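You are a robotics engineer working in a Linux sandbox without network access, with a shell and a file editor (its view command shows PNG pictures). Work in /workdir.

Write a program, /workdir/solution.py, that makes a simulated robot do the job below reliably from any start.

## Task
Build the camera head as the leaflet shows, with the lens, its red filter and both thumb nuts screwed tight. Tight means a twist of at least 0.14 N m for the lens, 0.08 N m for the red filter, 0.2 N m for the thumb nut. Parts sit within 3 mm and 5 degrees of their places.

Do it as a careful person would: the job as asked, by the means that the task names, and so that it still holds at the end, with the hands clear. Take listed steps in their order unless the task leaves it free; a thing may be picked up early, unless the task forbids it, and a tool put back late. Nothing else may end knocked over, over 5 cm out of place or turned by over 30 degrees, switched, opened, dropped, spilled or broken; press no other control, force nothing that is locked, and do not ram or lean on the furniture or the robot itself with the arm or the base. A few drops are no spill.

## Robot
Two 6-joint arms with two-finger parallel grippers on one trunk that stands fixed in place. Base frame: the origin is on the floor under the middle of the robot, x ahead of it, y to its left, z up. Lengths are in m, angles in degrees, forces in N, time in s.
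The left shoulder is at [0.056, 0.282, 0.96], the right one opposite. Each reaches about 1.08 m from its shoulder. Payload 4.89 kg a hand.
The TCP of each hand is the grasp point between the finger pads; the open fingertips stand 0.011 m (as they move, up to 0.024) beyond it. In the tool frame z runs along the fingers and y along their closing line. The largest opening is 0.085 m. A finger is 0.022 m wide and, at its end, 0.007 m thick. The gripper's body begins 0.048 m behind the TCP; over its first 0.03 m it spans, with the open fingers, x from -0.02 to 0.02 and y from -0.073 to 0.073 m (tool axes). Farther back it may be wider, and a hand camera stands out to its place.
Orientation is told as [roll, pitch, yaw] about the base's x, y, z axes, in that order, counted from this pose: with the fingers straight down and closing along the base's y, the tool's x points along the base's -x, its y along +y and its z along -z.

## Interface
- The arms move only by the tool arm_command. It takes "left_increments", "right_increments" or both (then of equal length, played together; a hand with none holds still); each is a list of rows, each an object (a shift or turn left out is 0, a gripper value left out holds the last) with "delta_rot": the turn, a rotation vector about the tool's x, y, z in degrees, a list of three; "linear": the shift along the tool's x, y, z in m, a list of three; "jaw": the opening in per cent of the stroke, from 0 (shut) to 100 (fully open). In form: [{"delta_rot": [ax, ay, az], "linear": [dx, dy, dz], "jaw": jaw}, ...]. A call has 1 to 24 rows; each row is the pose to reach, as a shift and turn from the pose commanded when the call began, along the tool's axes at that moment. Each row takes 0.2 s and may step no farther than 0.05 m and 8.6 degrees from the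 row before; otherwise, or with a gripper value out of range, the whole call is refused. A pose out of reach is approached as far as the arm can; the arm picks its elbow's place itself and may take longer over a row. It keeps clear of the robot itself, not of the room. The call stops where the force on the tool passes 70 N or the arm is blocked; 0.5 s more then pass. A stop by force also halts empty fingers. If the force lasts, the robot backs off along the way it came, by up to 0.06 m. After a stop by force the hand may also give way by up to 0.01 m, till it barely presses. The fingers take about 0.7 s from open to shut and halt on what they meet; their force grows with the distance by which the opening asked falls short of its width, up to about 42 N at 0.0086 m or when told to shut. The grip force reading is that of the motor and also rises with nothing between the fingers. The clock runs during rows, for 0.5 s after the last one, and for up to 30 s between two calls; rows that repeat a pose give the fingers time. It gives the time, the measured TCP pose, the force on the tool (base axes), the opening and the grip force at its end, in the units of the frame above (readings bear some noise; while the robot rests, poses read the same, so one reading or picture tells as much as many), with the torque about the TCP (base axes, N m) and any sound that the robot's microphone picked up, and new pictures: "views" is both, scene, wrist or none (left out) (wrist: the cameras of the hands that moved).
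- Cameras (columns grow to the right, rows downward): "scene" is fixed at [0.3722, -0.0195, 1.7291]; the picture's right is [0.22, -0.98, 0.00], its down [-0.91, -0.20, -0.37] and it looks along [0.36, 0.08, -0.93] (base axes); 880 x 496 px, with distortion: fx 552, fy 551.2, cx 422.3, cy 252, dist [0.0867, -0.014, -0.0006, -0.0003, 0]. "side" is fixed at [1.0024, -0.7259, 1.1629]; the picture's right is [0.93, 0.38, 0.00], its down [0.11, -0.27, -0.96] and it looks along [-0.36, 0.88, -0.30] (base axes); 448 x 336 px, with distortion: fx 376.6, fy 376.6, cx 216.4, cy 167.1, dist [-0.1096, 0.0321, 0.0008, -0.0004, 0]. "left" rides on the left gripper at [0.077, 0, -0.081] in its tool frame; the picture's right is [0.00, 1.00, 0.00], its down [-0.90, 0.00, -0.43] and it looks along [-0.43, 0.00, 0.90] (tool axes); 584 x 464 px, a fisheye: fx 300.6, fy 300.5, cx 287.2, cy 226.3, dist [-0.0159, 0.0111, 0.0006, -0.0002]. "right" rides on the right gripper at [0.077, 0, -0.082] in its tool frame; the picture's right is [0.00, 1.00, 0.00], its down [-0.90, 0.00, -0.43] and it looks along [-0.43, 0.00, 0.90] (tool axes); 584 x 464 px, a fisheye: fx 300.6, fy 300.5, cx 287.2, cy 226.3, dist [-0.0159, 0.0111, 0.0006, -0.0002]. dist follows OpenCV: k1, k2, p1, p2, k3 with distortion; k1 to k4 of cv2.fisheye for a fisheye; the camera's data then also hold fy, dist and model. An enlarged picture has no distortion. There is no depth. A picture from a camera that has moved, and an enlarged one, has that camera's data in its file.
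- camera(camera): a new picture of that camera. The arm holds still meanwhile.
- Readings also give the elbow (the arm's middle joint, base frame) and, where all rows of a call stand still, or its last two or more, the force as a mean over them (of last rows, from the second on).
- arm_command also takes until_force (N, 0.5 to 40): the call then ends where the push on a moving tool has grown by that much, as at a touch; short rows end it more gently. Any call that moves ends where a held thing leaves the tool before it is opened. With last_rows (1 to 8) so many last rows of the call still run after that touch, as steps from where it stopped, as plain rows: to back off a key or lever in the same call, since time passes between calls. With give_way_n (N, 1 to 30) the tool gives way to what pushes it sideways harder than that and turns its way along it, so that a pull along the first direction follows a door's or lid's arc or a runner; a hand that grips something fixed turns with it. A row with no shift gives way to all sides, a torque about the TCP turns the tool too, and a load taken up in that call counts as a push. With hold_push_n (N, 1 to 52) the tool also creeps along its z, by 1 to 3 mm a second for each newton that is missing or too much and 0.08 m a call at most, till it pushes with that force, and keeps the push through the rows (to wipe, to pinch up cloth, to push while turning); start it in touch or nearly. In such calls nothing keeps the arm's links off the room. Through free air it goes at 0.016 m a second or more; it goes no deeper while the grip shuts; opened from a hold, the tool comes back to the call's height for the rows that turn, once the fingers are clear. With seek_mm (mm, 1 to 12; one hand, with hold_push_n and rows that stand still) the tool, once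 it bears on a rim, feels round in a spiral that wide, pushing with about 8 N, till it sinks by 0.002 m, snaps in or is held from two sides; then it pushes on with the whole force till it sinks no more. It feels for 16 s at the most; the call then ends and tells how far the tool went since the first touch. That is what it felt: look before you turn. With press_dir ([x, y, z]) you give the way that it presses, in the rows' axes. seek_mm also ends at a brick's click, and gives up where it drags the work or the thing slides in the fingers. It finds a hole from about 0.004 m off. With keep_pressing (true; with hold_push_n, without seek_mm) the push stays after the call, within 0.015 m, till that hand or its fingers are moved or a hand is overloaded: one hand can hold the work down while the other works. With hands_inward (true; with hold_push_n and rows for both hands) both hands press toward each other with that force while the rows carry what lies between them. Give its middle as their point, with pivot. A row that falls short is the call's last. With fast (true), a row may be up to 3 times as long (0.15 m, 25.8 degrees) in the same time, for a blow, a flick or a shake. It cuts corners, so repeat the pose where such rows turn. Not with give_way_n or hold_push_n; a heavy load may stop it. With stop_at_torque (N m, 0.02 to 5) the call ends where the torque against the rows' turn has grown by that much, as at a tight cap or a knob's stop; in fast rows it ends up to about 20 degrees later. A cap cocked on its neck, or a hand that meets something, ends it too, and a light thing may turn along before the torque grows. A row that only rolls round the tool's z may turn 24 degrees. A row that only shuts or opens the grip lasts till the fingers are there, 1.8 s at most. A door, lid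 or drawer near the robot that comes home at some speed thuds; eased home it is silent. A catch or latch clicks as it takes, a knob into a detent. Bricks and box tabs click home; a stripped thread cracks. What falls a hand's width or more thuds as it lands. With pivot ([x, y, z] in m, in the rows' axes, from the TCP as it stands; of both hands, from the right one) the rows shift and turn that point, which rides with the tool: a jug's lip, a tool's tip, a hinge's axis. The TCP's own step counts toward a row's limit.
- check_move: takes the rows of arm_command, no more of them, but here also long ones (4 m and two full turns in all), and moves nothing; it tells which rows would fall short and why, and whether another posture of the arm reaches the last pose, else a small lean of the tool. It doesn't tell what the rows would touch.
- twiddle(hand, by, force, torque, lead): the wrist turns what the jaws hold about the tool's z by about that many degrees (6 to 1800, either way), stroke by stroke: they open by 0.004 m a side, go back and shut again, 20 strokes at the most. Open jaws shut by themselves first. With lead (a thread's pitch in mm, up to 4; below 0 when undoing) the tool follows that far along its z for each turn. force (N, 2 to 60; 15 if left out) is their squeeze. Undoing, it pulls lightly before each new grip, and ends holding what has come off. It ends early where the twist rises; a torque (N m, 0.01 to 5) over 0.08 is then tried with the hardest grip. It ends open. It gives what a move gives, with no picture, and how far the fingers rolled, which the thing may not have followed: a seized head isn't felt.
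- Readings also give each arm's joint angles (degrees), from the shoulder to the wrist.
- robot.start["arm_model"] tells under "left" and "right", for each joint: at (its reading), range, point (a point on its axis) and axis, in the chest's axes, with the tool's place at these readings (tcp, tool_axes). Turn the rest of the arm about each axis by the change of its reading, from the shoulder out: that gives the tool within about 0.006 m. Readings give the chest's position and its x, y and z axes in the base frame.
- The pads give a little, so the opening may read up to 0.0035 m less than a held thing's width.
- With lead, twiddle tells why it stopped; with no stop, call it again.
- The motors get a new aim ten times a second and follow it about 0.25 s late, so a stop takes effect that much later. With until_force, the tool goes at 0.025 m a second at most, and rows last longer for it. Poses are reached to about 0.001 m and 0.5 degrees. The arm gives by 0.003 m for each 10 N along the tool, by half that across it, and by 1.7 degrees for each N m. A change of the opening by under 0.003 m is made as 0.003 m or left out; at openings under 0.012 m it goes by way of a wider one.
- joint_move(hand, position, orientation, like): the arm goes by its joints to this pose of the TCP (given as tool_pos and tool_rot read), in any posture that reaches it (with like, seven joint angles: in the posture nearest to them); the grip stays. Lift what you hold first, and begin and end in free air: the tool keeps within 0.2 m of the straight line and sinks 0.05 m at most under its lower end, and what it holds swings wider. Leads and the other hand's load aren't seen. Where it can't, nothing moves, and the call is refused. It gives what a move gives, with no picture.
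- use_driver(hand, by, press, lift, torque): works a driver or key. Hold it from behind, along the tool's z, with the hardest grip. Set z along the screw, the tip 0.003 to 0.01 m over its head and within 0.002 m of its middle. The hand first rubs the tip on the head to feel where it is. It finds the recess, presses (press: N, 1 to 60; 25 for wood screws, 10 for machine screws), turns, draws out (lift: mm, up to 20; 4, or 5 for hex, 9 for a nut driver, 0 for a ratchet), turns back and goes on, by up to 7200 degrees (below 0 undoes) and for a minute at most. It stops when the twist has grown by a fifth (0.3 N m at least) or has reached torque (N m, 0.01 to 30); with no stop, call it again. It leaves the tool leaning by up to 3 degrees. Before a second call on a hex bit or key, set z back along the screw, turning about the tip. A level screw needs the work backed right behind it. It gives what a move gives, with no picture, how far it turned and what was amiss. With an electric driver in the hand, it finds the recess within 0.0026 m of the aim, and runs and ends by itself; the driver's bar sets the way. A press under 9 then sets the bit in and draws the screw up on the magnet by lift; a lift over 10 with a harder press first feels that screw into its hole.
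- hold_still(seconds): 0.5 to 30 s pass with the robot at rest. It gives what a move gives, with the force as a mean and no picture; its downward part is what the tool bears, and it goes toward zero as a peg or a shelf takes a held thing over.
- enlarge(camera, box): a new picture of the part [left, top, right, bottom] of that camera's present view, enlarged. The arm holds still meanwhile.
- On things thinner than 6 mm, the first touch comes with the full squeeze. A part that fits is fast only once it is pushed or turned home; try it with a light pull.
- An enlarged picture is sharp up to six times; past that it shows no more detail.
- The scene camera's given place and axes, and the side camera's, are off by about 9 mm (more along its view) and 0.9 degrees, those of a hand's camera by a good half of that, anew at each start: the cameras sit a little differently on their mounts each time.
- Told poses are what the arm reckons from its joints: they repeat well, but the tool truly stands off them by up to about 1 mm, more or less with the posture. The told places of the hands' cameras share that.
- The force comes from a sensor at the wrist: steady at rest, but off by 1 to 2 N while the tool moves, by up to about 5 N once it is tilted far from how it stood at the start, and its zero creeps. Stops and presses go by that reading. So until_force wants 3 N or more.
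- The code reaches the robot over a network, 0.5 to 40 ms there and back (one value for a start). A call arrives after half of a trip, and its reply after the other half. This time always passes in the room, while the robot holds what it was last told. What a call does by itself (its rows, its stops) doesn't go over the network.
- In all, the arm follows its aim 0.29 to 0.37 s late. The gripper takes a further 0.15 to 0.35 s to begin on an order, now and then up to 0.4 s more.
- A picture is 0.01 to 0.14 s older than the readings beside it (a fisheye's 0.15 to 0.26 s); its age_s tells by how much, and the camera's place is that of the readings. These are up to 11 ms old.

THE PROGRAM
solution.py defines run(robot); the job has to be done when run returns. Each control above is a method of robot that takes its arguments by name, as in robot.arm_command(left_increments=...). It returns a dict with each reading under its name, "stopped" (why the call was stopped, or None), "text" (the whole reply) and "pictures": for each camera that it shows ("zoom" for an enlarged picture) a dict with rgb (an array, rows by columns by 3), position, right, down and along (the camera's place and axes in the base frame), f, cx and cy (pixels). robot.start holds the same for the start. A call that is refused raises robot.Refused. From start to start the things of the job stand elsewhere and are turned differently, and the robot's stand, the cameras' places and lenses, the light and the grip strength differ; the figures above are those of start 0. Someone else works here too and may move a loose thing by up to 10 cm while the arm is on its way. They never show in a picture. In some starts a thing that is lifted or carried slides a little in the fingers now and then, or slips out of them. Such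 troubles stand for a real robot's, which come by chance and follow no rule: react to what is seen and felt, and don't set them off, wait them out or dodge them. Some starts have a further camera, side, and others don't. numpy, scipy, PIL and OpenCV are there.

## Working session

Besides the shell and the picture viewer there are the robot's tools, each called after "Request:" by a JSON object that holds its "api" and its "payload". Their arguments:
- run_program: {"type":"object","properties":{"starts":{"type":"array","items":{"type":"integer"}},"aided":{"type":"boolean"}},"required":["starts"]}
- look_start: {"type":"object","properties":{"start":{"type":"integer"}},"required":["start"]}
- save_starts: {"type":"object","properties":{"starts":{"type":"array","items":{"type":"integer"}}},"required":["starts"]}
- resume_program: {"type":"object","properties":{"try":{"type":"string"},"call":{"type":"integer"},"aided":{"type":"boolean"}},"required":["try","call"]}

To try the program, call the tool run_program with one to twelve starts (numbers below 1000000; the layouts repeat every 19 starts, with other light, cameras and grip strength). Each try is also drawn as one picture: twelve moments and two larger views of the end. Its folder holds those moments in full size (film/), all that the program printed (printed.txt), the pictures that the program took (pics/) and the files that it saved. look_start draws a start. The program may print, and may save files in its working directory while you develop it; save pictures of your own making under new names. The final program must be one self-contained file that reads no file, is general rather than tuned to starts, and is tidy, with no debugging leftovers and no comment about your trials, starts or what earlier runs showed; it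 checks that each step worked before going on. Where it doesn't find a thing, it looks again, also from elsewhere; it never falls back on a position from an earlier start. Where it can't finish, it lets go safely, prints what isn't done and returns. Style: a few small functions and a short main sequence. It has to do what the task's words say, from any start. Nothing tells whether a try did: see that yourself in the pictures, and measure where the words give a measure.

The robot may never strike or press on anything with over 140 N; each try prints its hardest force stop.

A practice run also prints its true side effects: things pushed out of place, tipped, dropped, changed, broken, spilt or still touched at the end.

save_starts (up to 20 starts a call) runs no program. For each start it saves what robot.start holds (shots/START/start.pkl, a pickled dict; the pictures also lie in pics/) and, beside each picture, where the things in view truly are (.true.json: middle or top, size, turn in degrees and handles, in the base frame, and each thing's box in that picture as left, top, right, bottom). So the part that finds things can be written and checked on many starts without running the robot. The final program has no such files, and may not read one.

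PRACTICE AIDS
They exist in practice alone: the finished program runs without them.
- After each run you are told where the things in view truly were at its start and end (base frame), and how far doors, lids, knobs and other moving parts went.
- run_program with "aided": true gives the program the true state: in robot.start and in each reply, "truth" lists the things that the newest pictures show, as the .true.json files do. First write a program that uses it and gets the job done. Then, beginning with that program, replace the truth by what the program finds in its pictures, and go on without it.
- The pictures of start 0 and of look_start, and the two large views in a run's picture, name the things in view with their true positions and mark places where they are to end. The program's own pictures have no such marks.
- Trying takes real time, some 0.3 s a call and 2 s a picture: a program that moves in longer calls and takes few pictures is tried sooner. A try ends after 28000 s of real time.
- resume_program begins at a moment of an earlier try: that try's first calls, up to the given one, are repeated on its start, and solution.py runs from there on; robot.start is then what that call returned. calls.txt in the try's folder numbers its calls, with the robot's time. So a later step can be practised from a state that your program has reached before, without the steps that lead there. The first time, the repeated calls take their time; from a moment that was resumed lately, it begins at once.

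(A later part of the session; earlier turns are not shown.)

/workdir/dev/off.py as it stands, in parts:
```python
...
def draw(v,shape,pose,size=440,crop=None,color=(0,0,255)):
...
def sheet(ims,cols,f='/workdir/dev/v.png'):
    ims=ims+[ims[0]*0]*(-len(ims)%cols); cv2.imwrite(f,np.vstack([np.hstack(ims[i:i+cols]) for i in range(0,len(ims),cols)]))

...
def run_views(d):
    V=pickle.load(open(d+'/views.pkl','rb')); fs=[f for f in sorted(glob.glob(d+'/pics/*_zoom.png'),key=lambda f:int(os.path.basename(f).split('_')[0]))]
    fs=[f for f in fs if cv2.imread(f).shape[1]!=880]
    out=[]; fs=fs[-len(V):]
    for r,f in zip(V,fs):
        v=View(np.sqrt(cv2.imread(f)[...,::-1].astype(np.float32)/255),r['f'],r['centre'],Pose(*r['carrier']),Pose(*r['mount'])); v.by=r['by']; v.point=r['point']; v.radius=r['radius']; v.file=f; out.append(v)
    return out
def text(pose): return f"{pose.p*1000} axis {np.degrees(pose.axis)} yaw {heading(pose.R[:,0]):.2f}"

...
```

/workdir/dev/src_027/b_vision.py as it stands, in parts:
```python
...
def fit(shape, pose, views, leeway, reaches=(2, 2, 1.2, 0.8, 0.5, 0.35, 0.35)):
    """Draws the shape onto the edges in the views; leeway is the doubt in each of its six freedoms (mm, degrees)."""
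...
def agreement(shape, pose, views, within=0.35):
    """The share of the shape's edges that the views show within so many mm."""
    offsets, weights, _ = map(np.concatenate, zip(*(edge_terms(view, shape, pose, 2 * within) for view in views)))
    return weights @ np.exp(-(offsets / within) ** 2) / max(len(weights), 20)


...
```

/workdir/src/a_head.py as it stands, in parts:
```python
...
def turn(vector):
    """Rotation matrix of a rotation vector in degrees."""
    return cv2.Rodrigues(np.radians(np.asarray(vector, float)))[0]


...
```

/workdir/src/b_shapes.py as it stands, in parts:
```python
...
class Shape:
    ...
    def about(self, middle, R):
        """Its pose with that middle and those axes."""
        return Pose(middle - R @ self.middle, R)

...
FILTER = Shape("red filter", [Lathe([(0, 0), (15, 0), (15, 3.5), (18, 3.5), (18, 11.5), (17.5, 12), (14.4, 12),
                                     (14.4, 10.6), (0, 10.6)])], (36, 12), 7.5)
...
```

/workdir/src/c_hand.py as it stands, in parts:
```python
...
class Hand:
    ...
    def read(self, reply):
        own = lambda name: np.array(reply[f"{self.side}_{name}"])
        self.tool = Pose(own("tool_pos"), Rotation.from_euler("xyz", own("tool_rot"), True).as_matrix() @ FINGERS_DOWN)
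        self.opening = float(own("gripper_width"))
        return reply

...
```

```bash
cd /workdir && cat src/f_handle.py
```

```text
# ---------------------------------------------------------------- picking up and setting down

APPROACH, LIFT, HOVER = 0.045, 0.045, STUD_TOP + 0.027
BITES = [(0, 1), (0, 0.6), (6 * MM, 1), (-6 * MM, 1), (6 * MM, 0.5), (-6 * MM, 0.5), (9 * MM, 0.3), (-9 * MM, 0.3)]  # aside, depth
RESTS = (0,), (90, -90)  # the tilts of a part that stands, and of one that lies
Grip = namedtuple("Grip", "pose tool opening straight")


def backed(tool, distance=APPROACH):
    return tool.moved(-tool.axis * distance)


def hold(shape, spin, tilt, aside, depth):
    """The tool's pose in the part's axes; with tilt and aside 0 and depth 1 it takes the part straight from its top."""
    R = fingers_down(spin) @ turn(Y * tilt)
    return Pose(Z * (shape.height - shape.grip / 2) - R @ [aside, 0, fingertip(shape.width) - depth * shape.grip / 2], R)


def can_retake(bench, part, pose):
    """Whether the part, were it at pose, could be taken from its top or, if it lies, at a slant to stand it up."""
    tools = (pose @ hold(part.shape, spin, 50 * (pose.axis[2] < 0.9), 0, 1) for spin in range(0, 360, 10))
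    return any(bench.clearance([tool, backed(tool)], min(part.shape.width + 0.024, STROKE), part, False) > 2 * MM
               for tool in tools if angle(tool.axis, -Z) < 41 and bench.hand.posture(tool, 0.02))


def free_spots(bench, part):
    """Places on the board with room round them and within easy reach, best first; those not used yet are preferred."""
    spots = bench.board([(x, y, 0) for x in np.arange(-0.26, 0.27, 0.02) for y in np.arange(-0.11, 0.12, 0.02)])
    room = distance_to(bench.things(part), spots + Z * 0.01) - part.shape.reach
    cost = 0.15 * norm(spots - bench.body.p) + 0.1 * norm(spots - bench.hand.shoulder) - np.minimum(room, 0.07)
    cost += sum(0.03 * (norm(spots - used) < 0.07) for used in bench.used_spots)
    chosen = []
    for spot in spots[np.argsort(cost)]:
        if len(chosen) < 5 and all(norm(spot - other) > 0.07 for other in chosen) and can_retake(bench, part, upright(spot)):
            chosen.append(spot)
    return chosen


def set_down_pose(bench, part, held, spots, tilts, drop):
    """A tool pose that rests the part so held on a spot, or by drop above it, its axis at one of the tilts; or None."""
    shape, opening = part.shape, min(part.shape.width + 0.014, STROKE)
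    unspin = turn(Z * (90 - heading(held.R[1])))
    for tilt, spot in product(tilts, spots):
        R = turn(Y * tilt) @ unspin
        rest = Pose(-R @ shape.middle * [1, 1, 0] + Z * (drop - (shape.hull @ R[2]).min()), R)
        tools = [upright(spot, yaw) @ rest @ held.inverse() for yaw in range(0, 360, 15)]
        tools = [tool for tool in tools if angle(tool.axis, -Z) < 75 and bench.hand.posture(tool, 0.02)]
        for tool in sorted(tools, key=lambda tool: abs(bench.hand.posture(tool).roll)):
            near = [tool, backed(tool, 0.02), backed(tool), tool.moved(Z * 0.02)]
            if (all(bench.clearance(near, width, part, False) > 1 * MM for width in (shape.width, opening + 0.01))
                    and can_retake(bench, part, (tool @ held).moved(-Z * drop))):
                return tool
    return None


def grip_options(bench, part):
    """The grips within reach, best first, each with its tilt, aside and depth. Either end of a lying spacer may be its top."""
    shape, options = part.shape, []
    poses = [part.pose] + [shape.flipped(part.pose)] * bool(shape is SPACER and part.pose.axis[2] < 0.7)
    for pose, spin, tilt in product(poses, range(0, 360, 10), range(-180, 180, 10)):
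        tool = pose @ hold(shape, spin, tilt, 0, 1)
        lean, posture = angle(tool.axis, -Z), bench.hand.posture(tool)
        if lean < 66 and posture:
            cost = (lean ** 2 + min(tilt ** 2, 6000)) / 60 + abs(posture.roll) / 15 + 60 * abs(tool.R[2, 1])
            cost += 40 * abs(np.sin(np.radians(spin))) * (shape is RING)
            for (rank, bite), (tier, gap) in product(enumerate(BITES), enumerate((0.024, 0.014, 0.007))):
                straight = tilt == rank == 0
                options.append((cost + 15 * tier + 12 * rank - 150 * straight, spin, (tilt, *bite), gap, straight, pose))
    for _, spin, way, gap, straight, pose in sorted(options, key=lambda option: option[:4]):
        yield Grip(pose, pose @ hold(shape, spin, *way), min(shape.width + gap, STROKE), straight), way


def choose_grip(bench, part):
    """The best clear grip: straight from the top if that can be, else one with which to stand or lay the part elsewhere."""
    shape, spots = part.shape, free_spots(bench, part)

    def is_clear(tool, opening):
        checks = ([tool], opening), ([backed(tool, 0.02), backed(tool)], opening), ([tool, tool.moved(Z * LIFT)], shape.width, part)
        return all(bench.clearance(*check) > 1.2 * MM for check in checks)

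    @cache
    def can_set_down(way, *rest):
        return set_down_pose(bench, part, hold(shape, 0, *way).inverse(), spots, *rest) is not None

    clear = ((grip, way) for grip, way in grip_options(bench, part) if is_clear(grip.tool, grip.opening))
    for rest, options in zip(product(RESTS, (0, 4 * MM)), tee(clear, 4)):
        for grip, way in options:
            if grip.straight or can_set_down(way, *rest):
                return grip._replace(opening=min(grip.opening, shape.width + 0.014))
    bench.parts.sort(key=lambda other: other is part)  # its twin may be in the way, so that one is tried next
    raise Failed(f"no clear grip on the {shape.name}")


def pick(bench, part, grip):
    hand, shape = bench.hand, part.shape
    hand.jaws(grip.opening)
    bench.travel(backed(grip.tool))
    view = hand.look(part.middle, shape.reach + 0.01)
    pose = fit(shape, grip.pose, [view], (0.5, 0.5, 0.1, 0, 0, 0.5 * (shape is RING)), (1, 0.7, 0.5, 0.35))
    if agreement(shape, pose, [view]) < 0.25:
        raise Failed(f"the {shape.name} has been moved")
    tool, part.pose = pose @ grip.pose.inverse() @ grip.tool, pose
    hand.settle(backed(tool, shape.grip + 0.008))
    if hand.feel(tool.p - hand.tool.p, 6):
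        hand.move(backed(tool))
        raise Failed(f"the fingers met something at the {shape.name}")
    hand.settle(tool)
    held = hand.tool.inverse() @ pose
    hand.jaws(0)
    if not hand.holds(shape):
        hand.jaws(grip.opening)
        hand.move(backed(tool))
        raise Failed(f"the grip on the {shape.name} missed")
    if part.pitch:
        unscrew(hand, part)
    part.held = shape.about(held(shape.middle) * [1, 0, 1], held.R @ turn(Z * (heading(held.R[1]) - 90) * (shape is not RING)))
    lift(bench, part)


def unscrew(hand, part):
    for _ in range(4):
        hand.twiddle(-1800, -part.pitch, 0.4)
        if hand.holds(part.shape):
            part.pitch = 0
            return
    raise Failed(f"the {part.shape.name} won't come off its thread")


def lift(bench, part):
    """Raises the held part straight up, clear of the studs if it is over the body."""
    foot = bench.body.inverse()(bench.hand.tool(part.held.p))
    rise = max(HOVER - foot[2], 0) if (abs(foot[:2]) < (0.08, 0.045)).all() else LIFT
    bench.hand.move(bench.hand.tool.moved(Z * rise), 0.015)


def regard(bench, part):
    """Measures how the part sits in the fingers, where it may have slid."""
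    hand, shape = bench.hand, part.shape
    view = hand.look(hand.tool(part.held(shape.middle)), shape.reach + 0.008)
    pinch = upright(Z * (shape.height - shape.grip / 2))
    guesses = ((view.carrier @ part.held @ pinch).moved(-Z * drop) @ Pose(np.zeros(3), turn(Y * tilt)) @ pinch.inverse()
               for drop in np.arange(-3 * MM, shape.grip, 3 * MM) for tilt in range(-28, 29, 7))
    score, pose = best_fit(shape, guesses, [view], (1, 0.3, 1, 0.3, 2, 2 * (shape is RING)))
    if score < 0.35:
        raise Failed(f"the {shape.name} doesn't show in the fingers")
    part.held = view.carrier.inverse() @ pose


def let_go(bench, part):
    hand = bench.hand
    part.pose, part.held = hand.tool @ part.held, None
    hand.jaws(part.shape.width + 0.014)
    hand.move(backed(hand.tool), 0.02)


def set_down(bench, part):
    """Rests the held part on a free spot, upright if the grip allows; tries another spot where it meets something."""
    hand = bench.hand
    for last_try in (False, False, True):
        spots = free_spots(bench, part)
        tools = (set_down_pose(bench, part, part.held, spots, *rest) for rest in product(RESTS, (0, 3 * MM, 6 * MM)))
        tool = next(filter(None, tools), None)
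        if not tool:
            break
        rest = tool @ part.held
        bench.used_spots.append(rest.p)
        bench.travel(tool.moved(Z * LIFT))
        with suppress(Failed):
            regard(bench, part)
        tool = rest @ part.held.inverse()
        if bench.clearance([tool], laden=False) > 0:
            hand.settle(tool.moved(Z * LIFT))
            hand.feel(-Z * (LIFT + 0.008), 4)
            if last_try or hand.tool.p[2] < tool.p[2] + 0.005:
                return let_go(bench, part)
            hand.move(tool.moved(Z * LIFT))
    raise Failed(f"no place to set the {part.shape.name} down")


def fetch(bench, part):
    """Ends with the part held straight from its top, by way of free spots where it lies awkwardly."""
    for _ in range(4):
        locate(bench, part)
        grip = choose_grip(bench, part)
        pick(bench, part, grip)
        if grip.straight:
            return
        set_down(bench, part)
    raise Failed(f"the {part.shape.name} won't stand upright")
```

```bash
cd /workdir && cat src/g_build.py src/h_main.py
```

```text
# ---------------------------------------------------------------- putting it together

def draw_near(bench):
    """Slides the body towards the robot by its lens mount, should a seat be too far off to be served from straight above."""
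    hand = bench.hand
    tools = [bench.body @ upright([*seat.place[:2], HOVER]) @ hold(seat.shape, 90, 0, 0, 1) for seat in SEATS]
    shift = max((hand.shortfall(tool, 0.009) for tool in tools), key=norm)
    if shift.any():
        hand.jaws(MOUNT_RIM.width + 0.014)
        over = bench.above(Z * HOVER, (45, -135))
        bench.travel(over)
        hand.settle(over.moved(Z * (MOUNT_TOP - 7 * MM + fingertip(MOUNT_RIM.width) - HOVER)))
        hand.jaws(0)
        hand.move(hand.tool.moved(unit(shift) * min(norm(shift) + 0.01, 0.046)), 0.005)
        hand.jaws(MOUNT_RIM.width + 0.014)
        hand.move(Pose(np.r_[hand.tool.p[:2], over.p[2]], over.R))
        sight_body(bench, BODY)


def in_line(bench, part, seat, height, yaws):
    """The easiest tool pose that holds the part in line with its seat, its foot at that height."""
    place = np.r_[seat.place[:2], height]
    return bench.easiest((bench.body @ upright(place, yaw) @ part.held.inverse() for yaw in yaws), 2 * MM, laden=False)


def foot_height(bench, part):
    return bench.hand.tool(part.held.p)[2] - bench.body.p[2]


def present(bench, part, seat):
    """Holds the part over its seat and measures both from there."""
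    for _ in range(3):
        bench.travel(in_line(bench, part, seat, HOVER, (90, -90)))
        if sight_body(bench, bench.head) < 0.01:
            break
    regard(bench, part)
    if angle(part.held.axis, -Z) > (2.5 if seat.pitch else 10) or seat.pitch and norm(part.held.p[:2]) > 1.2 * MM:
        raise Failed(f"the {part.shape.name} has slid in the fingers")


def insert(bench, part, seat):
    """Lowers the part until it rests in its seat or on its thread."""
    hand, yaws = bench.hand, (0, 180) if part.shape is RING else (90, -90)
    hand.move(in_line(bench, part, seat, HOVER, yaws))
    hand.settle(in_line(bench, part, seat, seat.entry + 0.004, yaws), part.held.p)
    for _ in range(6):
        height = foot_height(bench, part)
        hand.feel(-Z * (height - seat.place[2] + 0.004), 4)
        if not hand.holds(part.shape):
            break
        if foot_height(bench, part) < (seat.entry - 0.3 * MM if seat.pitch else seat.place[2] + 2 * MM):
            return
        if foot_height(bench, part) > height - 1 * MM:
            hand.command([{}] * 4, hold_push_n=6, seek_mm=2)
    raise Failed(f"the {part.shape.name} doesn't go in")


def square_up(hand, place):
    """Sets the open hand straight down over the place again; turning off centre would drag the body along."""
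    hand.settle(Pose(np.r_[place[:2], hand.tool.p[2]], turn(swing(hand.tool.axis, -Z)) @ hand.tool.R))


def screw(bench, part, seat):
    """Runs the part down its thread, then tightens it with as much margin over the least twist as the grip bears."""
    hand, turned, due = bench.hand, 0, bench.body @ upright(seat.place)
    part.pose, part.held, part.pitch = hand.tool @ part.held, None, seat.pitch
    for _ in range(int((seat.entry - seat.place[2]) / MM / seat.pitch) + 3):
        rolled, snug = hand.twiddle(360, seat.pitch, 0.1)
        turned += rolled
        if snug and turned < 540:
            raise Failed(f"the {part.shape.name} has jammed on its thread")
        square_up(hand, due.p)
        if snug and any(hand.twiddle(22, seat.pitch, seat.twist + margin)[1] for margin in np.linspace(0.06, 0, 7)):
            part.pose = due
            return hand.move(backed(hand.tool), 0.02)
    raise Failed(f"the {part.shape.name} doesn't get tight")


def confirm(bench, seat):
    """Looks whether the part sits in its seat, from several sides if need be, and counts it to the head."""
    shape, head = seat.shape, bench.head.joined(seat.shape, seat.place)
    for yaw in (90, 45, 135):
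        with suppress(Failed):
            bench.travel(bench.above(np.r_[seat.place[:2], HOVER + 0.03], (yaw, yaw - 180)))
            sight_body(bench, head)
            due = bench.body @ upright(seat.place)
            view = bench.hand.look(due(shape.middle), shape.reach + 0.01)
            score, pose = best_fit(shape, (due.moved(Z * rise * MM) for rise in (0, 2.5, 5)), [view], (0.2, 0.2, 2, 1, 1, 0.3))
            off = due.inverse() @ pose
            if score > 0.45 and norm(off.p[:2]) < 2 * MM and -4 * MM < off.p[2] < 2.5 * MM and norm(turn_of(off.R)) < 3:
                bench.head = head
                return
    raise Failed(f"the {shape.name} doesn't sit right")


def install(bench, seat):
    part = next(part for part in bench.parts if part.shape is seat.shape)
    fetch(bench, part)
    present(bench, part, seat)
    insert(bench, part, seat)
    if seat.pitch:
        screw(bench, part, seat)
    else:
        let_go(bench, part)
    confirm(bench, seat)
    bench.parts.remove(part)


# ---------------------------------------------------------------- the job

def get_bearings(bench):
    find_bench(bench)
    calibrate(bench)
    survey(bench)
    draw_near(bench)


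def recover(bench):
    """Frees the hand after a failed step. A part still held is set down; one that was lost is expected below the hand."""
    hand, part = bench.hand, bench.load
    hand.rest()
    if part and hand.holds(part.shape):
        lift(bench, part)
        return set_down(bench, part)
    if part:
        below = hand.tool(part.held(part.shape.middle))
        part.pose, part.held = upright([*below[:2], bench.board.p[2]]), None
    hand.jaws(hand.opening + 0.006)
    hand.move(hand.tool.moved(Z * max(BOARD_TOP + HOVER + 0.03 - hand.tool.p[2], 0.01)), 0.02)


def persist(bench, step, *details):
    """Does a step, starting it over where it fails; tells whether it was done."""
    for attempt in range(8):
        try:
            if attempt:
                recover(bench)
            step(bench, *details)
            return True
        except (Failed, bench.robot.Refused, cv2.error, ValueError) as trouble:
            print(f"{step.__name__}: {trouble}")
    return False


def withdraw(bench):
    """Leaves the hand empty and clear of the work."""
    with suppress(Failed):
        recover(bench)
    if bench.load:
        bench.hand.feel(Z * (BOARD_TOP - bench.hand.tool.p[2]), 4)
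        let_go(bench, bench.load)
    if bench.board:
        bench.travel(bench.hand.home)


def run(robot):
    bench, to_do = Bench(robot), list(SEATS)
    if persist(bench, get_bearings):
        while to_do and persist(bench, install, to_do[0]):
            to_do.pop(0)
    persist(bench, withdraw)
    print("Not fitted: " + ", ".join(seat.shape.name for seat in to_do) if to_do else "The camera head is built.")
```

```bash
cd /workdir && bash dev/lg2.sh 034_start7 034_start12 034_start2 2>&1 | cut -c1-600; cat dev/exp18.py; cat dev/hook.py; ls runs | tail -20
```

```text
=== 034_start7
 board 0.83 0.57@1 0.59@1 M:ring; 0.86@0 0.45@180 M:thum; 0.82@1 0.45@180 M:thum; 0.81@1 M:red; 0.74@90 M:lens; @ 64 t 115.3
 0.90@0 0.42@180 M:thum; GF/l30/o39 b0.85 h(3.1 0.1 30.7|-28 -0) down 0.76@90 0.49@91 M:thum; GF/l30/o39 b0.85 h(-8.5 0.1 22.9|50 0) down 0.73@90 0.50@90 M:thum; GF/l30/o39 b0.84 h(-8.5 0.1 23.7|50 0) down 0.74@90 0.49@90 M:thum; GF/l40/o39 b0.88 h(-7.1 0.2 26.6|44 -0) down 0.73@90 0.46@87 M:thum; GF/l40/o39 b0.85 h(-7.1 0.1 27.5|42 0) down @ 203 t 447.4
 0.76@90 0.42@87 M:thum; GF/l30/o39 b0.88 h(-14.3 0.1 26.4|50 0) down 0.89@0 0.43@180 M:thum; GT/l0/o39 b0.88 h(-0.8 0.1 28.5|0 0) b0.88 h(-0.8 0.1 28.5|0 0) down 0.90@0 0.47@180 M:thum; @ 254 t 543.7
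 0.82@1 0.45@155 M:red; GF/l30/o50 b0.84 h(9.1 0.0 26.9|-29 1) down 0.73@90 0.44@83 M:red; GF/l40/o50 b0.74 h(2.1 0.1 17.2|44 -0) down 0.59@3 0.43@160 0.68@179 0.62@1 M:red; @ 312 t 683.1
 0.58@2 0.70@179 M:red; 
   !! ('no clear grip on the red filter',) ['choose_grip', 'fetch', 'right']
   0.59@3 0.47@157 0.71@179 0.59@3 M:red; 
   !! ('no clear grip on the red filter',) ['choose_grip', 'fetch', 'right']
   0.59@2 0.66@178 M:red; GF/l32/o50 b0.76 h(3.6 0.0 16.7|29 -0) down 0.65@90 M:red; GF/l40/o50 b0.83 h(11.7 0.1 25.3|-44 0) down 0.84@1 0.56@175 M:red; GT/l0/o50 b0.83 h(-0.4 0.2 27.7|-0 -1) b0.87 h(-0.5 0.2 27.8|0 -1) down 0.81@1 0.54@176 M:red; @ 417 t 929.9
 0.76@0 0.76@180 M:spac; 
   !! ('no clear grip on the spacer',) ['choose_grip', 'upset', 'persist']
   0.80@0 0.80@180 M:spac; 
   !! ('no clear grip on the spacer',) ['choose_grip', 'upset', 'persist']
   0.80@0 0.80@180 M:spac; 
   !! ('no clear grip on the spacer',) ['choose_grip', 'upset', 'persist']
   0.79@0 0.79@180 M:spac; 
   !! ('no clear grip on the spacer',) ['choose_grip', 'upset', 'persist']
   0.79@0 0.79@180 M:spac; 
   !! ('no clear grip on the spacer',) ['choose_grip', 'upset', 'persist']
   0.80@0 0.81@180 M:spac; 
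   !! ('no clear grip on the spacer',) ['choose_grip', 'upset', 'persist']
   0.80@0 0.80@180 M:spac; 
   !! ('no clear grip on the spacer',) ['choose_grip', 'upset', 'persist']
   0.78@0 0.77@180 M:spac; 
   !! ('no clear grip on the spacer',) ['choose_grip', 'upset', 'persist']
   @ 470 t 1231.9
 0.76@0 0.76@180 M:spac; GT/l0/o28 b0.84 h(-0.0 0.4 84.3|0 -0) b0.85 h(-0.1 0.2 84.4|0 -0) down 0.76@0 0.76@180 M:spac; @ 501 t 1324.9

=== 034_start12
 board 0.87 0.55@0 0.55@0 M:ring; 0.80@0 0.42@180 M:thum; 0.86@1 0.46@179 M:thum; 0.75@2 0.41@154 M:red; 0.73@90 0.43@91 M:lens; @ 64 t 120.1
 0.85@0 0.42@179 M:thum; GF/l30/o39 
   !! ('the thumb nut has been moved',) ['pick', 'upset', 'persist']
   M:thum NO; 0.90@0 0.42@180 M:thum; GF/l30/o39 b0.84 h(3.7 -0.1 30.8|-28 0) down 0.70@90 0.50@90 M:thum; GF/l30/o39 b0.75 h(5.2 -0.3 27.8|-49 -0) down 0.70@91 0.56@90 M:thum; GF/l29/o39 b0.83 h(-1.1 0.1 18.1|-50 -0) down 0.65@0 0.84@179 M:thum; @ 170 t 409.3
 0.64@1 0.83@179 M:thum; GF/l60/o39 b0.82 h(0.6 0.1 15.7|-49 -0) down 0.66@90 0.45@90 M:thum; GF/l30/o39 b0.89 h(-8.4 0.0 23.3|49 0) down 0.85@0 0.43@179 M:thum; GT/l0/o39 b0.89 h(0.2 0.1 28.6|0 -0) b0.88 h(0.2 0.1 28.5|0 -0) down 0.86@1 0.43@180 M:thum; @ 260 t 612.7
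 0.75@2 0.50@176 M:red; GF/l30/o50 b0.82 h(9.5 0.0 26.3|-28 0) down 0.70@90 0.47@91 M:red; GF/l31/o50 b0.81 h(-2.8 -0.0 19.1|-50 0) down 0.52@6 0.41@160 0.46@160 0.57@3 0.52@5 0.44@156 0.44@157 0.57@2 0.46@157 0.59@1 M:red; GF/l40/o50 b0.52 h(13.3 -0.1 28.7|-38 0) down 0.67@90 M:red; GF/l30/o50 b0.80 h(-5.0 -0.0 19.1|-49 -0) down 0.56@8 0.70@178 M:red; @ 377 t 924.7
 0.53@8 0.65@175 M:red; 
   !! ('no clear grip on the red filter',) ['choose_grip', 'fetch', 'right']
   0.55@7 0.68@177 M:red; 
   !! ('no clear grip on the red filter',) ['choose_grip', 'fetch', 'right']
   0.54@10 0.68@177 M:red; 
   !! ('no clear grip on the red filter',) ['choose_grip', 'fetch', 'right']
   0.54@7 0.69@177 M:red; GF/l33/o50 b0.71 h(2.0 -0.1 17.1|31 0) down 0.65@90 M:red; GF/l40/o50 b0.77 h(11.1 0.1 29.8|-41 -0) down 0.80@1 0.54@176 M:red; GT/l0/o50 b0.87 h(-0.1 -0.0 27.2|-0 0) b0.84 h(-0.1 0.0 27.3|-0 0) down 0.80@1 0.50@179 M:red; @ 490 t 1184.5
 0.70@0 0.70@180 M:spac; 
   !! ('no clear grip on the spacer',) ['choose_grip', 'upset', 'persist']
   0.72@0 0.72@180 M:spac; 
   !! ('no clear grip on the spacer',) ['choose_grip', 'upset', 'persist']
   0.71@0 0.71@180 M:spac; 
   !! ('no clear grip on the spacer',) ['choose_grip', 'upset', 'persist']
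   0.72@0 0.72@180 M:spac; 
   !! ('no clear grip on the spacer',) ['choose_grip', 'upset', 'persist']
   0.70@0 0.70@180 M:spac; 
   !! ('no clear grip on the spacer',) ['choose_grip', 'upset', 'persist']
   0.72@0 0.72@180 M:spac; 
   !! ('no clear grip on the spacer',) ['choose_grip', 'upset', 'persist']
   0.74@0 0.74@180 M:spac; 
   !! ('no clear grip on the spacer',) ['choose_grip', 'upset', 'persist']
   0.73@0 0.73@180 M:spac; 
   !! ('no clear grip on the spacer',) ['choose_grip', 'upset', 'persist']
   @ 543 t 1487.6
 0.70@0 0.71@180 M:spac; GT/l0/o28 b0.75 h(-0.6 0.3 84.5|0 -0) b0.74 h(-0.7 0.2 84.7|0 -0) down 0.69@0 0.69@180 M:spac; @ 572 t 1573.7

=== 034_start2
 board 0.86 0.55@1 0.55@1 M:ring; 0.89@0 0.45@176 M:thum; 0.89@0 0.41@177 M:thum; 0.81@1 0.55@179 M:red; 0.65@90 M:lens; @ 65 t 117.5
 0.90@0 0.43@176 M:thum; GF/l30/o39 b0.87 h(4.5 -0.0 29.9|-28 -0) down 0.69@90 0.48@90 M:thum; GF/l30/o39 b0.75 h(1.6 -0.0 18.4|-50 -0) down 0.61@0 0.79@180 M:thum; @ 129 t 271.2
 0.63@0 0.81@180 M:thum; GF/l60/o39 b0.79 h(-0.3 -0.1 17.0|-49 -0) down 0.66@91 0.56@90 M:thum; GF/l31/o39 b0.84 h(-14.0 -0.1 25.5|49 0) down 0.79@1 0.49@180 M:thum; GT/l0/o39 b0.81 h(0.3 0.1 26.6|0 0) b0.83 h(0.3 0.0 26.6|0 0) down 0.87@0 0.44@180 M:thum; @ 219 t 464.2
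 0.81@1 0.53@176 M:red; GF/l30/o50 
   !! ('the red filter has been moved',) ['pick', 'upset', 'persist']
   M:red NO; 0.80@1 0.44@158 M:red; GF/l30/o50 b0.79 h(9.2 -0.2 26.1|-28 1) down 0.71@90 0.40@85 M:red; GF/l40/o50 b0.59 h(2.2 -0.0 17.3|45 0) b0.62 h(2.2 -0.1 17.1|45 0) down 0.59@5 0.49@158 0.41@157 0.59@5 0.58@6 0.49@158 0.47@161 0.60@3 0.42@157 0.60@4 M:red; GF/l40/o50 b0.46 h(13.3 -0.0 26.6|-34 0) down 0.71@90 0.42@88 M:red; GF/l40/o50 b0.62 h(2.3 -0.0 16.9|45 0) b0.71 h(2.2 -0.1 17.5|44 0) down 0.61@1 0.59@175 0.61@1 0.59@4 0.46@158 0.46@158 0.60@3 0.46@158 0.61@1 M:red; GF/l40/o50 b0.50 h(15.6 -0.0 25.5|-35 -0) b0.49 h(15.6 -0.0 25.5|-35 -0) down @ 378 t 887.9
 0.64@90 0.45@87 M:red; GF/l22/o50 b0.77 h(7.0 -0.1 17.5|-54 -0) down 0.63@90 M:red; GF/l40/o50 b0.78 h(12.6 -0.1 24.7|-44 -0) down 0.83@1 M:red; GT/l0/o50 b0.87 h(-0.0 -0.1 26.9|0 0) b0.83 h(-0.0 -0.1 26.9|0 0) down 0.83@1 0.40@157 M:red; @ 469 t 1064.2
 0.71@0 0.72@180 M:spac; 
   !! ('no clear grip on the spacer',) ['choose_grip', 'upset', 'persist']
   0.72@0 0.72@180 M:spac; 
   !! ('no clear grip on the spacer',) ['choose_grip', 'upset', 'persist']
   0.45@2 0.70@180 M:spac; 
   !! ('no clear grip on the spacer',) ['choose_grip', 'upset', 'persist']
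   0.71@0 0.71@180 M:spac; 
   !! ('no clear grip on the spacer',) ['choose_grip', 'upset', 'persist']
   0.46@2 0.69@180 M:spac; 
   !! ('no clear grip on the spacer',) ['choose_grip', 'upset', 'persist']
   0.64@0 0.64@180 M:spac; 
   !! ('no clear grip on the spacer',) ['choose_grip', 'upset', 'persist']
   0.70@0 0.70@180 M:spac; 
   !! ('no clear grip on the spacer',) ['choose_grip', 'upset', 'persist']
   0.70@0 0.70@180 M:spac; 
   !! ('no clear grip on the spacer',) ['choose_grip', 'upset', 'persist']
   @ 522 t 1364.7
 0.66@0 0.66@180 M:spac; GT/l0/o28 b0.79 h(-0.6 -0.2 84.4|0 0) b0.79 h(-0.6 -0.2 84.4|0 0) down 0.72@0 0.72@180 M:spac; @ 554 t 1455.7


def upset(b, part, goal):
    global RESTS, grip_options, can_retake
    keep = RESTS, grip_options, can_retake
    RESTS = ((180,), (90, -90)) if goal == 180 else ((90, -90),)
    grip_options = lambda b, p: (o for o in keep[1](b, p) if not o[0].straight)
    can_retake = lambda b, p, pose: pose.axis[2] < -0.9 or keep[2](b, p, pose)
    try:
        for _ in range(5):
            locate(b, part)
            if abs(angle(part.pose.axis, Z) - goal) < 10: break
            pick(b, part, choose_grip(b, part)); set_down(b, part)
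    finally: RESTS, grip_options, can_retake = keep
def right(b, part):
    fetch(b, part); regard(b, part); set_down(b, part); locate(b, part)
def run(robot):
    b = Bench(robot); persist(b, get_bearings)
    for shape, goal in ((NUT, 180), (FILTER, 180), (SPACER, 90)):
        part = next(p for p in b.parts if p.shape is shape)
        print(shape.name, 'upset', persist(b, upset, part, goal), angle(part.pose.axis, Z), _truth(b, shape.name)); mark(b, 'surveyed upset')
        print(shape.name, 'right', persist(b, right, part), angle(part.pose.axis, Z), _truth(b, shape.name)); mark(b, 'surveyed righted')


import pickle, sys, time
np.set_printoptions(suppress=True, linewidth=200, precision=2)
VIEWS = []; CALLS = [0]; LOG = open('log.txt', 'w'); CLOCK = [0.0]
def log(*a): print(*a, file=LOG, flush=True)
def text(pose): return f"{pose.p*1000} axis {np.degrees(pose.axis)} yaw {heading(pose.R[:,0]):.2f}"
def _names(skip=2, n=4):
    f = sys._getframe(skip); names = []
    while f and len(names) < n:
        if not f.f_code.co_name.startswith(('_', '<')) and f.f_code.co_name not in ('command', 'play'): names.append(f.f_code.co_name)
        f = f.f_back
    return names
class Spy:
    def __init__(s, robot, start=None): s.robot, s.start, s.Refused = robot, start or robot.start, robot.Refused
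    def __getattr__(s, name):
        def _call(**k):
            r = getattr(s.robot, name)(**k); CALLS[0] += 1
            side = 'left' if 'left_increments' in k or k.get('hand') == 'left' else 'right'
            o = {a: b for a, b in k.items() if not a.endswith('increments') and a != 'hand'}
            if name == 'enlarge':
                if 'truth' in r: s.truth = r['truth']
                return r
            CLOCK[0] = r.get('clock', 0)
            extra = {a: r[a] for a in r if not a.startswith(('right', 'left', 'chest', 'stopped')) and a not in ('clock', 'text', 'pictures', 'stopped', 'truth')}
            log(f"#{CALLS[0]} t{r.get('clock')} {'<'.join(_names(2,3))} {o or ''} p{np.array(r[side+'_tool_pos'])*1000} r{r[side+'_tool_rot']} F{r[side+'_wrist_force']} M{r[side+'_moment']} w{r[side+'_gripper_width']*1000:.1f} g{r[side+'_gripper_force']:.0f}", (r['stopped'] or '')[:150].replace('stopped in ','').replace(' (right hand)','').replace('the commanded pose','cp').replace('the force on the tool changed by as much as was asked','TOUCH'), extra or '')
            if k.get('seek_mm'): log('   TEXT', [l for l in r['text'].split('\n') if not l.startswith(('right', 'left', 'clock', 'chest'))])
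            return r
        return _call
_look = Hand.look
def _logged(self, point, radius):
    v = _look(self, point, radius)
    VIEWS.append(dict(by=_names(2), call=CALLS[0], point=point, radius=radius, f=v.f, centre=v.centre, carrier=tuple(v.carrier), mount=tuple(v.mount), opening=self.opening))
    pickle.dump(VIEWS, open('views.pkl', 'wb')); log(f"#{CALLS[0]} view {len(VIEWS)-1}", '<'.join(_names(2,3)))
    return v
Hand.look = _logged
def state(b): return dict(board=tuple(b.board), body=tuple(b.body), leaflet=tuple(b.leaflet), mount=tuple(b.hand.mount), side=b.hand.side, call=CALLS[0],
    done=next(n for n in range(8) if len(BODY.solids) + sum(len(s.shape.solids) for s in SEATS[:n]) == len(b.head.solids)),
    parts=[(p.shape.name, p.pose and tuple(p.pose), p.held and tuple(p.held)) for p in b.parts])
STATES = {}
def mark(b, what):
    STATES[CALLS[0]] = state(b); pickle.dump(STATES, open('states.pkl', 'wb')); log(f'== {what} at call {CALLS[0]} cpu {time.process_time():.0f}')
def revive(robot, folder, call, now=None):
    st = pickle.load(open(f'/workdir/runs/{folder}/states.pkl', 'rb'))[call]; CALLS[0] = now or call
    start = pickle.load(open(f'/workdir/runs/{folder}/start.pkl', 'rb')); pickle.dump(start, open('start.pkl', 'wb'))
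    b = Bench(Spy(robot, start))
    if st['side'] != 'right': b.hand, b.idle = b.idle, b.hand
    b.board, b.body, b.leaflet, b.hand.mount = (Pose(*st[k]) for k in ('board', 'body', 'leaflet', 'mount'))
    shapes = {s.shape.name: s.shape for s in SEATS}
    for name, pose, held in st['parts']:
        b.parts.append(Part(shapes[name], pose and Pose(*pose))); b.parts[-1].held = held and Pose(*held)
    for s in SEATS[:st['done']]: b.head = b.head.joined(s.shape, s.place)
    b.hand.rest(); return b, st['done']
def _wrap(name, show):
    inner = globals()[name]
    def _outer(*a, **k):
        r = inner(*a, **k); show(r, *a); return r
    _outer.__name__ = name
    globals()[name] = _outer
def _rel(b, pose): return text(b.body.inverse() @ pose)
def _truth(b, name):
    return [(t['centre'], t['tilt'], t['yaw']) for t in b.robot.__dict__.get('truth', []) if t['name'] == name]
_wrap('find_bench', lambda r, b: log('   bench', b.hand.side, text(b.board), text(b.body), text(b.leaflet)))
_wrap('resect', lambda r, body, mount, sightings, lee: log('   resect', len(sightings), r[2], text(r[0]), np.r_[(CAMERA_MOUNT.inverse() @ r[1]).p*1000, turn_of((CAMERA_MOUNT.inverse() @ r[1]).R)] if lee[6] else ''))
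_wrap('survey', lambda r, b: (log('   survey', [(p.shape.name, p.pose and (p.middle*1000).round().tolist()) for p in b.parts]), mark(b, 'surveyed')))
_wrap('agreement', lambda r, shape, *a: log(f'      agree {shape.name} {r:.2f}') if _names(3,1) not in (['best_fit'], ['best']) else None)
_wrap('best_fit', lambda r, shape, *a: log(f'      best {shape.name} {r[0]:.2f}', text(r[1])))
_wrap('measure', lambda r, b, p: log('   measure', p.shape.name, r, p.middle*1000, f'tilt {angle(p.pose.axis, Z):.1f}', _truth(b, p.shape.name)))
_wrap('choose_grip', lambda g, b, p: log('   grip', g.straight, f'open {g.opening*1000:.0f} lean {angle(g.tool.axis,-Z):.0f}', text(g.tool.inverse() @ g.pose)))
_wrap('pick', lambda r, b, p, g: (log('   picked', text(p.held)), mark(b, 'picked')))
_wrap('regard', lambda r, b, p: log('   held', text(p.held)))
_wrap('sight_body', lambda r, b, h: log(f'   body moved {r*1000:.2f}', _truth(b, 'camera body')))
_wrap('present', lambda r, b, p, s: mark(b, 'presented'))
_wrap('insert', lambda r, b, p, s: (log('   inserted', _rel(b, b.hand.tool @ p.held)), mark(b, 'inserted')))
_wrap('confirm', lambda r, b, s: log('   confirmed', text(b.body @ upright(s.place)), _truth(b, s.shape.name)))
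_wrap('install', lambda r, b, s: (mark(b, 'installed ' + s.shape.name), print('done', s.shape.name, CLOCK[0])))
_recover = recover
def recover(b):
    if b.body: mark(b, 'recover')
    _recover(b)
_failed = Failed.__init__
def _finit(self, *a): log('   !! Failed', a, _names(2, 3)); _failed(self, *a)
Failed.__init__ = _finit
_Bench = Bench.__init__
def _init(self, robot):
    if not isinstance(robot, Spy):
        pickle.dump({k: v for k, v in robot.start.items() if k != 'truth'}, open('start.pkl', 'wb')); robot = Spy(robot)
    _Bench(self, robot)
Bench.__init__ = _init
_wrap('close_fit', lambda r, b, p, *a: log(f'      fit {r[0]:.2f}@{angle(r[1].axis, Z):.0f}') if r[0] > .4 else None)
030_start72
031_start90
031_start94
032_start0
032_start1
032_start3
032_start6
033_start100
033_start101
033_start102
033_start103
033_start104
033_start95
033_start96
033_start97
033_start98
033_start99
034_start12
034_start2
034_start7
```

```bash
cd /workdir && cat dev/off.py; echo ----; cat dev/t23.py; echo ----; grep -n "measure red\|fit 0\.\|view .*measure" runs/034_start12/log.txt | sed -n 1,400p | grep -B14 "measure red" | cut -c1-200 | tail -120
```

```text
import sys,pickle,glob,time,json,os
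for f in sorted(os.path.basename(f)[:-3] for f in glob.glob('/workdir/src/*.py')): exec(compile(open(f'/workdir/src/{f}.py').read(),f,'exec'))
np.set_printoptions(suppress=True,linewidth=200,precision=2)
def loadv(f,mount=None):
    p=pickle.load(open(f+'.pkl','rb')); p['rgb']=cv2.imread(f+'.png')[...,::-1].copy()
    R=Rotation.from_matrix(np.c_[p['right'],p['down'],p['along']]).as_matrix()
    return View.of(p,Pose(p['tool_p'],R@CAMERA_MOUNT.R.T),mount or CAMERA_MOUNT)
def draw(v,shape,pose,size=440,crop=None,color=(0,0,255)):
    im=(v.image[...,::-1]*255).astype(np.uint8).copy(); _,uv,_=v.outline(shape,pose,shape.width/25)
    if crop:
        c=v.pixels(pose(shape.middle)); h=shape.reach*crop*v.scale(pose(shape.middle)); sc=size/2/h
        M=np.c_[np.eye(2)*sc,size/2-c*sc]
    else: M=np.c_[np.eye(2)*size/max(im.shape[:2]),[0,0]]
    im=cv2.warpAffine(im,M,(size,size),flags=cv2.INTER_CUBIC)
    for q in uv@M[:,:2].T+M[:,2]: cv2.circle(im,tuple(q.round().astype(int)),0,color,-1)
    return im
def sheet(ims,cols,f='/workdir/dev/v.png'):
    ims=ims+[ims[0]*0]*(-len(ims)%cols); cv2.imwrite(f,np.vstack([np.hstack(ims[i:i+cols]) for i in range(0,len(ims),cols)]))

def scene_view(n):
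    K=np.array([[n['f'],0,n['cx']],[0,n.get('fy',n['f']),n['cy']],[0,0,1]]); K2=K.copy(); K2[1,1]=n['f']
    p=dict(n); p['rgb']=cv2.undistort(n['rgb'],K,np.array(n['dist']),None,K2) if 'dist' in n else n['rgb']
    return View.of(p,camera_pose(p))
TRUTH=pickle.load(open('/workdir/dev/truth.pkl','rb'))
def true(s,name): return [t for t in TRUTH[s%19] if t['name']==name]
SH={'lens':LENS,'red filter':FILTER,'spacer':SPACER,'ring light':RING,'thumb nut':NUT}
def true_pose(t,board):
    shape=SH[t['name']]; c=np.array(t['centre']); tilt=t['tilt']
    if shape is LENS: d=level(t['yaw']+180)
    else:
        q=board.inverse()(c); d=board.R@(X*np.sign(q[0]) if abs(q[0])-.31>abs(q[1])-.16 else Y*np.sign(q[1]))
    a=Z*np.cos(np.radians(tilt))+d*np.sin(np.radians(tilt))
    return shape.about(c,turn(swing(Z,a))@turn(Z*t['yaw']))
class FakeRobot:
    def __init__(s,n): s.start=pickle.load(open(f'/workdir/shots/{n%19}/start.pkl','rb'))
def true_bench(s):
    b=Bench(FakeRobot(s)); t=true(s,'camera kit board')[0]; b.board=upright(t['centre'][:2]+[0.75],t['yaw']); b.body=b.board@upright((0,.045,0))
    tl=true(s,'leaflet'); L={0:(-20,330,0),3:(0,310,0),6:(0,360,0),7:(0,330,0),16:(0,330,0)}
    P=upright(tl[0]['centre'][:2]+[0.74],tl[0]['yaw']) if tl else b.board@upright((L[s%19][0]*MM,L[s%19][1]*MM,-.01))
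    b.leaflet=P@Pose(-Y*0.0965,turn(-X*30))
    b.parts=[Part(SH[t['name']],true_pose(t,b.board)) for t in TRUTH[s%19] if t['name'] in SH]
    b.hand,b.idle=sorted((b.hand,b.idle),key=lambda hand:norm(hand.shoulder-b.body.p)+0.1*hand.sign)
    b.hand.tool=b.hand.home
    def play(poses): b.rows+=len(poses)+4.5; b.hand.tool=poses[-1] if poses else b.hand.tool
    b.rows=0; b.hand.play=play; b.hand.look=lambda p,r:None
    return b
np.set_printoptions(suppress=True,linewidth=200,precision=2)
def run_views(d):
    V=pickle.load(open(d+'/views.pkl','rb')); fs=[f for f in sorted(glob.glob(d+'/pics/*_zoom.png'),key=lambda f:int(os.path.basename(f).split('_')[0]))]
    fs=[f for f in fs if cv2.imread(f).shape[1]!=880]
    out=[]; fs=fs[-len(V):]
    for r,f in zip(V,fs):
        v=View(np.sqrt(cv2.imread(f)[...,::-1].astype(np.float32)/255),r['f'],r['centre'],Pose(*r['carrier']),Pose(*r['mount'])); v.by=r['by']; v.point=r['point']; v.radius=r['radius']; v.file=f; out.append(v)
    return out
def text(pose): return f"{pose.p*1000} axis {np.degrees(pose.axis)} yaw {heading(pose.R[:,0]):.2f}"

def sdp(b,part,held):
    spots=free_spots(b,part)
    for rest in product(RESTS,(0,3*MM,6*MM)):
        t=set_down_pose(b,part,held,spots,*rest)
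        if t: b.drop=rest[1]; return t
----
exec(open('/workdir/dev/off.py').read())
ims=[]
for f in sorted(glob.glob('/tmp/fail_*')):
    L,p=pickle.load(open(f,'rb')); b=true_bench(L); part=[p for p in b.parts if p.shape is SPACER][0]; part.pose=Pose(*p)
    im=np.full((400,400,3),255,np.uint8); inv=b.board.inverse(); px=lambda P:np.int32((inv(P)[...,:2]*[1,-1]+[.38,.3])*900)
    for sh,po in b.things()+[(BOARD,b.board)]:
        for q in px(po(np.vstack([pp for s in sh.solids for pp,_ in s.edges(Z,.003)]))): cv2.circle(im,tuple(map(int,q)),0,(0,0,255) if po is part.pose else (0,0,0),-1)
    cv2.line(im,tuple(map(int,px(part.middle))),tuple(map(int,px(b.hand.shoulder))),(0,200,0),1)
    try: g=choose_grip(b,part); h=g.tool.inverse()@g.pose; r='ok %d %s'%(np.degrees(np.arctan2(h.axis[0],-h.axis[2])),(h.p*1000).round())
    except Failed: r='FAIL'
    cv2.putText(im,f'{L} {r}',(5,20),0,.6,(255,0,0),1); ims.append(im); print(L,r)
sheet(ims,4)
----
68:      fit 0.55@0
72:      fit 0.55@0
75:#50 view 28 views<measure<locate
77:#52 view 29 views<measure<locate
79:      fit 0.80@0
81:      fit 0.42@180
84:#54 view 30 views<measure<locate
86:#56 view 31 views<measure<locate
88:      fit 0.86@1
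90:      fit 0.46@179
93:#58 view 32 views<measure<locate
95:#60 view 33 views<measure<locate
97:      fit 0.75@2
99:      fit 0.41@154
100:   measure red filter True [ 595.68 -154.61  755.52] tilt 0.0 [([0.596, -0.154, 0.756], 0, -38.0)]
--
331:      fit 0.66@90
333:      fit 0.45@90
366:#230 view 64 views<measure<locate
368:#232 view 65 views<measure<locate
370:      fit 0.85@0
372:      fit 0.43@179
407:#258 view 69 views<measure<locate
409:#260 view 70 views<measure<locate
411:      fit 0.86@1
413:      fit 0.43@180
417:#262 view 71 views<measure<locate
419:#264 view 72 views<measure<locate
421:      fit 0.75@2
423:      fit 0.50@176
424:   measure red filter True [ 595.82 -154.76  755.44] tilt 0.0 [([0.596, -0.154, 0.756], 0, -38.0)]
455:#289 view 75 views<measure<locate
457:#291 view 76 views<measure<locate
461:      fit 0.70@90
463:      fit 0.47@91
464:   measure red filter True [ 600.22 -103.67  767.57] tilt 90.1 [([0.6, -0.104, 0.768], 90, 165.0)]
500:#321 view 79 views<measure<locate
502:#323 view 80 views<measure<locate
504:      fit 0.52@6
506:      fit 0.41@160
508:      fit 0.46@160
510:      fit 0.57@3
512:      fit 0.52@5
514:      fit 0.44@156
516:      fit 0.44@157
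518:      fit 0.57@2
520:      fit 0.46@157
522:      fit 0.59@1
523:   measure red filter True [ 629.98 -160.34  752.66] tilt 0.0 [([0.63, -0.16, 0.756], 180, 145.0)]
553:#347 view 83 views<measure<locate
555:#349 view 84 views<measure<locate
559:      fit 0.67@90
561:   measure red filter True [567.89  69.56 767.51] tilt 90.1 [([0.568, 0.07, 0.768], 90, -120.0)]
593:#375 view 87 views<measure<locate
595:#377 view 88 views<measure<locate
597:      fit 0.56@8
599:      fit 0.70@178
600:   measure red filter True [ 884.6  -186.6   755.06] tilt 177.5 [([0.885, -0.186, 0.756], 180, -120.0)]
603:#379 view 89 views<measure<locate
605:#381 view 90 views<measure<locate
607:      fit 0.53@8
609:      fit 0.65@175
610:   measure red filter True [ 884.5  -186.62  755.33] tilt 175.4 [([0.885, -0.186, 0.756], 180, -120.0)]
617:#386 view 91 views<measure<locate
619:#388 view 92 views<measure<locate
621:      fit 0.55@7
623:      fit 0.68@177
624:   measure red filter True [ 884.34 -186.72  755.4 ] tilt 176.5 [([0.885, -0.186, 0.756], 180, -120.0)]
631:#393 view 93 views<measure<locate
633:#395 view 94 views<measure<locate
635:      fit 0.54@10
637:      fit 0.68@177
638:   measure red filter True [ 884.55 -186.48  755.26] tilt 176.6 [([0.885, -0.186, 0.756], 180, -120.0)]
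645:#400 view 95 views<measure<locate
647:#402 view 96 views<measure<locate
649:      fit 0.54@7
651:      fit 0.69@177
652:   measure red filter True [ 884.34 -186.62  755.53] tilt 176.6 [([0.885, -0.186, 0.756], 180, -120.0)]
684:#428 view 99 views<measure<locate
686:#430 view 100 views<measure<locate
690:      fit 0.65@90
692:   measure red filter True [416.19  51.85 767.75] tilt 90.1 [([0.416, 0.052, 0.768], 90, -15.0)]
724:#456 view 103 views<measure<locate
726:#458 view 104 views<measure<locate
728:      fit 0.80@1
730:      fit 0.54@176
731:   measure red filter True [499.35 108.19 755.55] tilt 0.0 [([0.499, 0.109, 0.756], 0, 153.0)]
769:#488 view 108 views<measure<locate
771:#490 view 109 views<measure<locate
773:      fit 0.80@1
775:      fit 0.50@179
776:   measure red filter True [ 799.74 -215.03  755.59] tilt 0.0 [([0.8, -0.215, 0.756], 0, 113.0)]
```

```bash
cd /workdir && ls runs/033_start100 runs/033_start100/film; cat runs/033_start100/printed.txt; grep -n "twiddle" runs/033_start100/calls.txt | head -40 | cut -c1-220
```

```text
runs/033_start100:
calls.txt
film
film.png
pics
printed.txt
solution.py

runs/033_start100/film:
00_0s.png
01_44s.png
02_99s.png
03_147s.png
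04_205s.png
05_291s.png
06_433s.png
07_624s.png
08_859s.png
09_1092s.png
10_1311s.png
11_1510s.png
install: it slipped out of the fingers
install: the ring light has been moved
install: it slipped out of the fingers
The camera head is built.
172:172 328.3 s twiddle
176:176 363.2 s twiddle
181:181 399.1 s twiddle
186:186 433.0 s twiddle
191:191 446.2 s twiddle
192:192 458.9 s twiddle
228:228 543.9 s twiddle
233:233 580.0 s twiddle
238:238 624.0 s twiddle
243:243 642.8 s twiddle
437:437 989.5 s twiddle
442:442 1024.2 s twiddle
448:448 1060.1 s twiddle
451:451 1092.5 s twiddle
457:457 1128.7 s twiddle
462:462 1163.6 s twiddle
466:466 1180.3 s twiddle
469:469 1196.5 s twiddle
503:503 1279.9 s twiddle
505:505 1310.9 s twiddle
510:510 1345.5 s twiddle
519:519 1387.4 s twiddle
523:523 1420.9 s twiddle
528:528 1455.9 s twiddle
533:533 1473.9 s twiddle
538:538 1492.9 s twiddle
```

```bash
cd /workdir && cat > dev/t24.py <<'E'
exec(open('/workdir/dev/off.py').read())
V=run_views('/workdir/runs/034_start12')
ims=[]
for idx,c in (((79,80),[0.63,-0.16,0.756]),((87,88),[0.885,-0.186,0.756]),((108,109),[0.8,-0.215,0.756])):
    views=[V[i] for i in idx]
    for flip in (0,180):
        pose=FILTER.about(np.array(c),turn(X*flip))
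        p1=fit(FILTER,pose,views,(3,3,3,5,5,0),(1.5,1,.7,.5,.35,.35))
        p2=fit(FILTER,pose,views,(3,3,0.5,0,0,0),(1.5,1,.7,.5,.35,.35))
        print(idx,flip,agreement(FILTER,p1,views),text(p1),p1(FILTER.middle)*1000,agreement(FILTER,p2,views),p2(FILTER.middle)*1000)
        ims+=[draw(v,FILTER,p1,330,1.3) for v in views]
sheet(ims,4)
E
python3 dev/t24.py
```

```text
(79, 80) 0 0.6741116683458244 [ 629.75 -160.23  746.86] axis [ 0.97 -0.34 57.29] yaw 0.00 [ 629.85 -160.26  752.86] 0.5323780519655813 [ 629.41 -160.06  754.59]
(79, 80) 180 0.6802606000191199 [ 629.93 -160.58  761.16] axis [ -0.11   1.04 -57.29] yaw -0.01 [ 629.92 -160.47  755.16] 0.6630917330869199 [ 629.91 -160.52  755.28]
(87, 88) 0 0.5108160338599621 [ 884.67 -185.6   749.15] axis [ 0.42 -2.85 57.22] yaw -0.02 [ 884.71 -185.9   755.14] 0.5092639652438674 [ 884.63 -186.41  756.12]
(87, 88) 180 0.6586191417828041 [ 884.98 -185.98  761.54] axis [ -2.3   -3.29 -57.16] yaw -0.07 [ 884.74 -186.33  755.55] 0.7074020943462741 [ 884.67 -186.48  755.24]
(108, 109) 0 0.8101090558228821 [ 799.59 -215.25  749.8 ] axis [ 0.75  0.88 57.28] yaw -0.00 [ 799.67 -215.15  755.79] 0.8002361582548181 [ 799.73 -215.05  755.73]
(108, 109) 180 0.5339481724056457 [ 799.81 -214.96  764.5 ] axis [ -0.59  -0.57 -57.29] yaw 0.00 [ 799.75 -215.02  758.5 ] 0.45798860740191494 [ 800.26 -214.84  756.76]
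```

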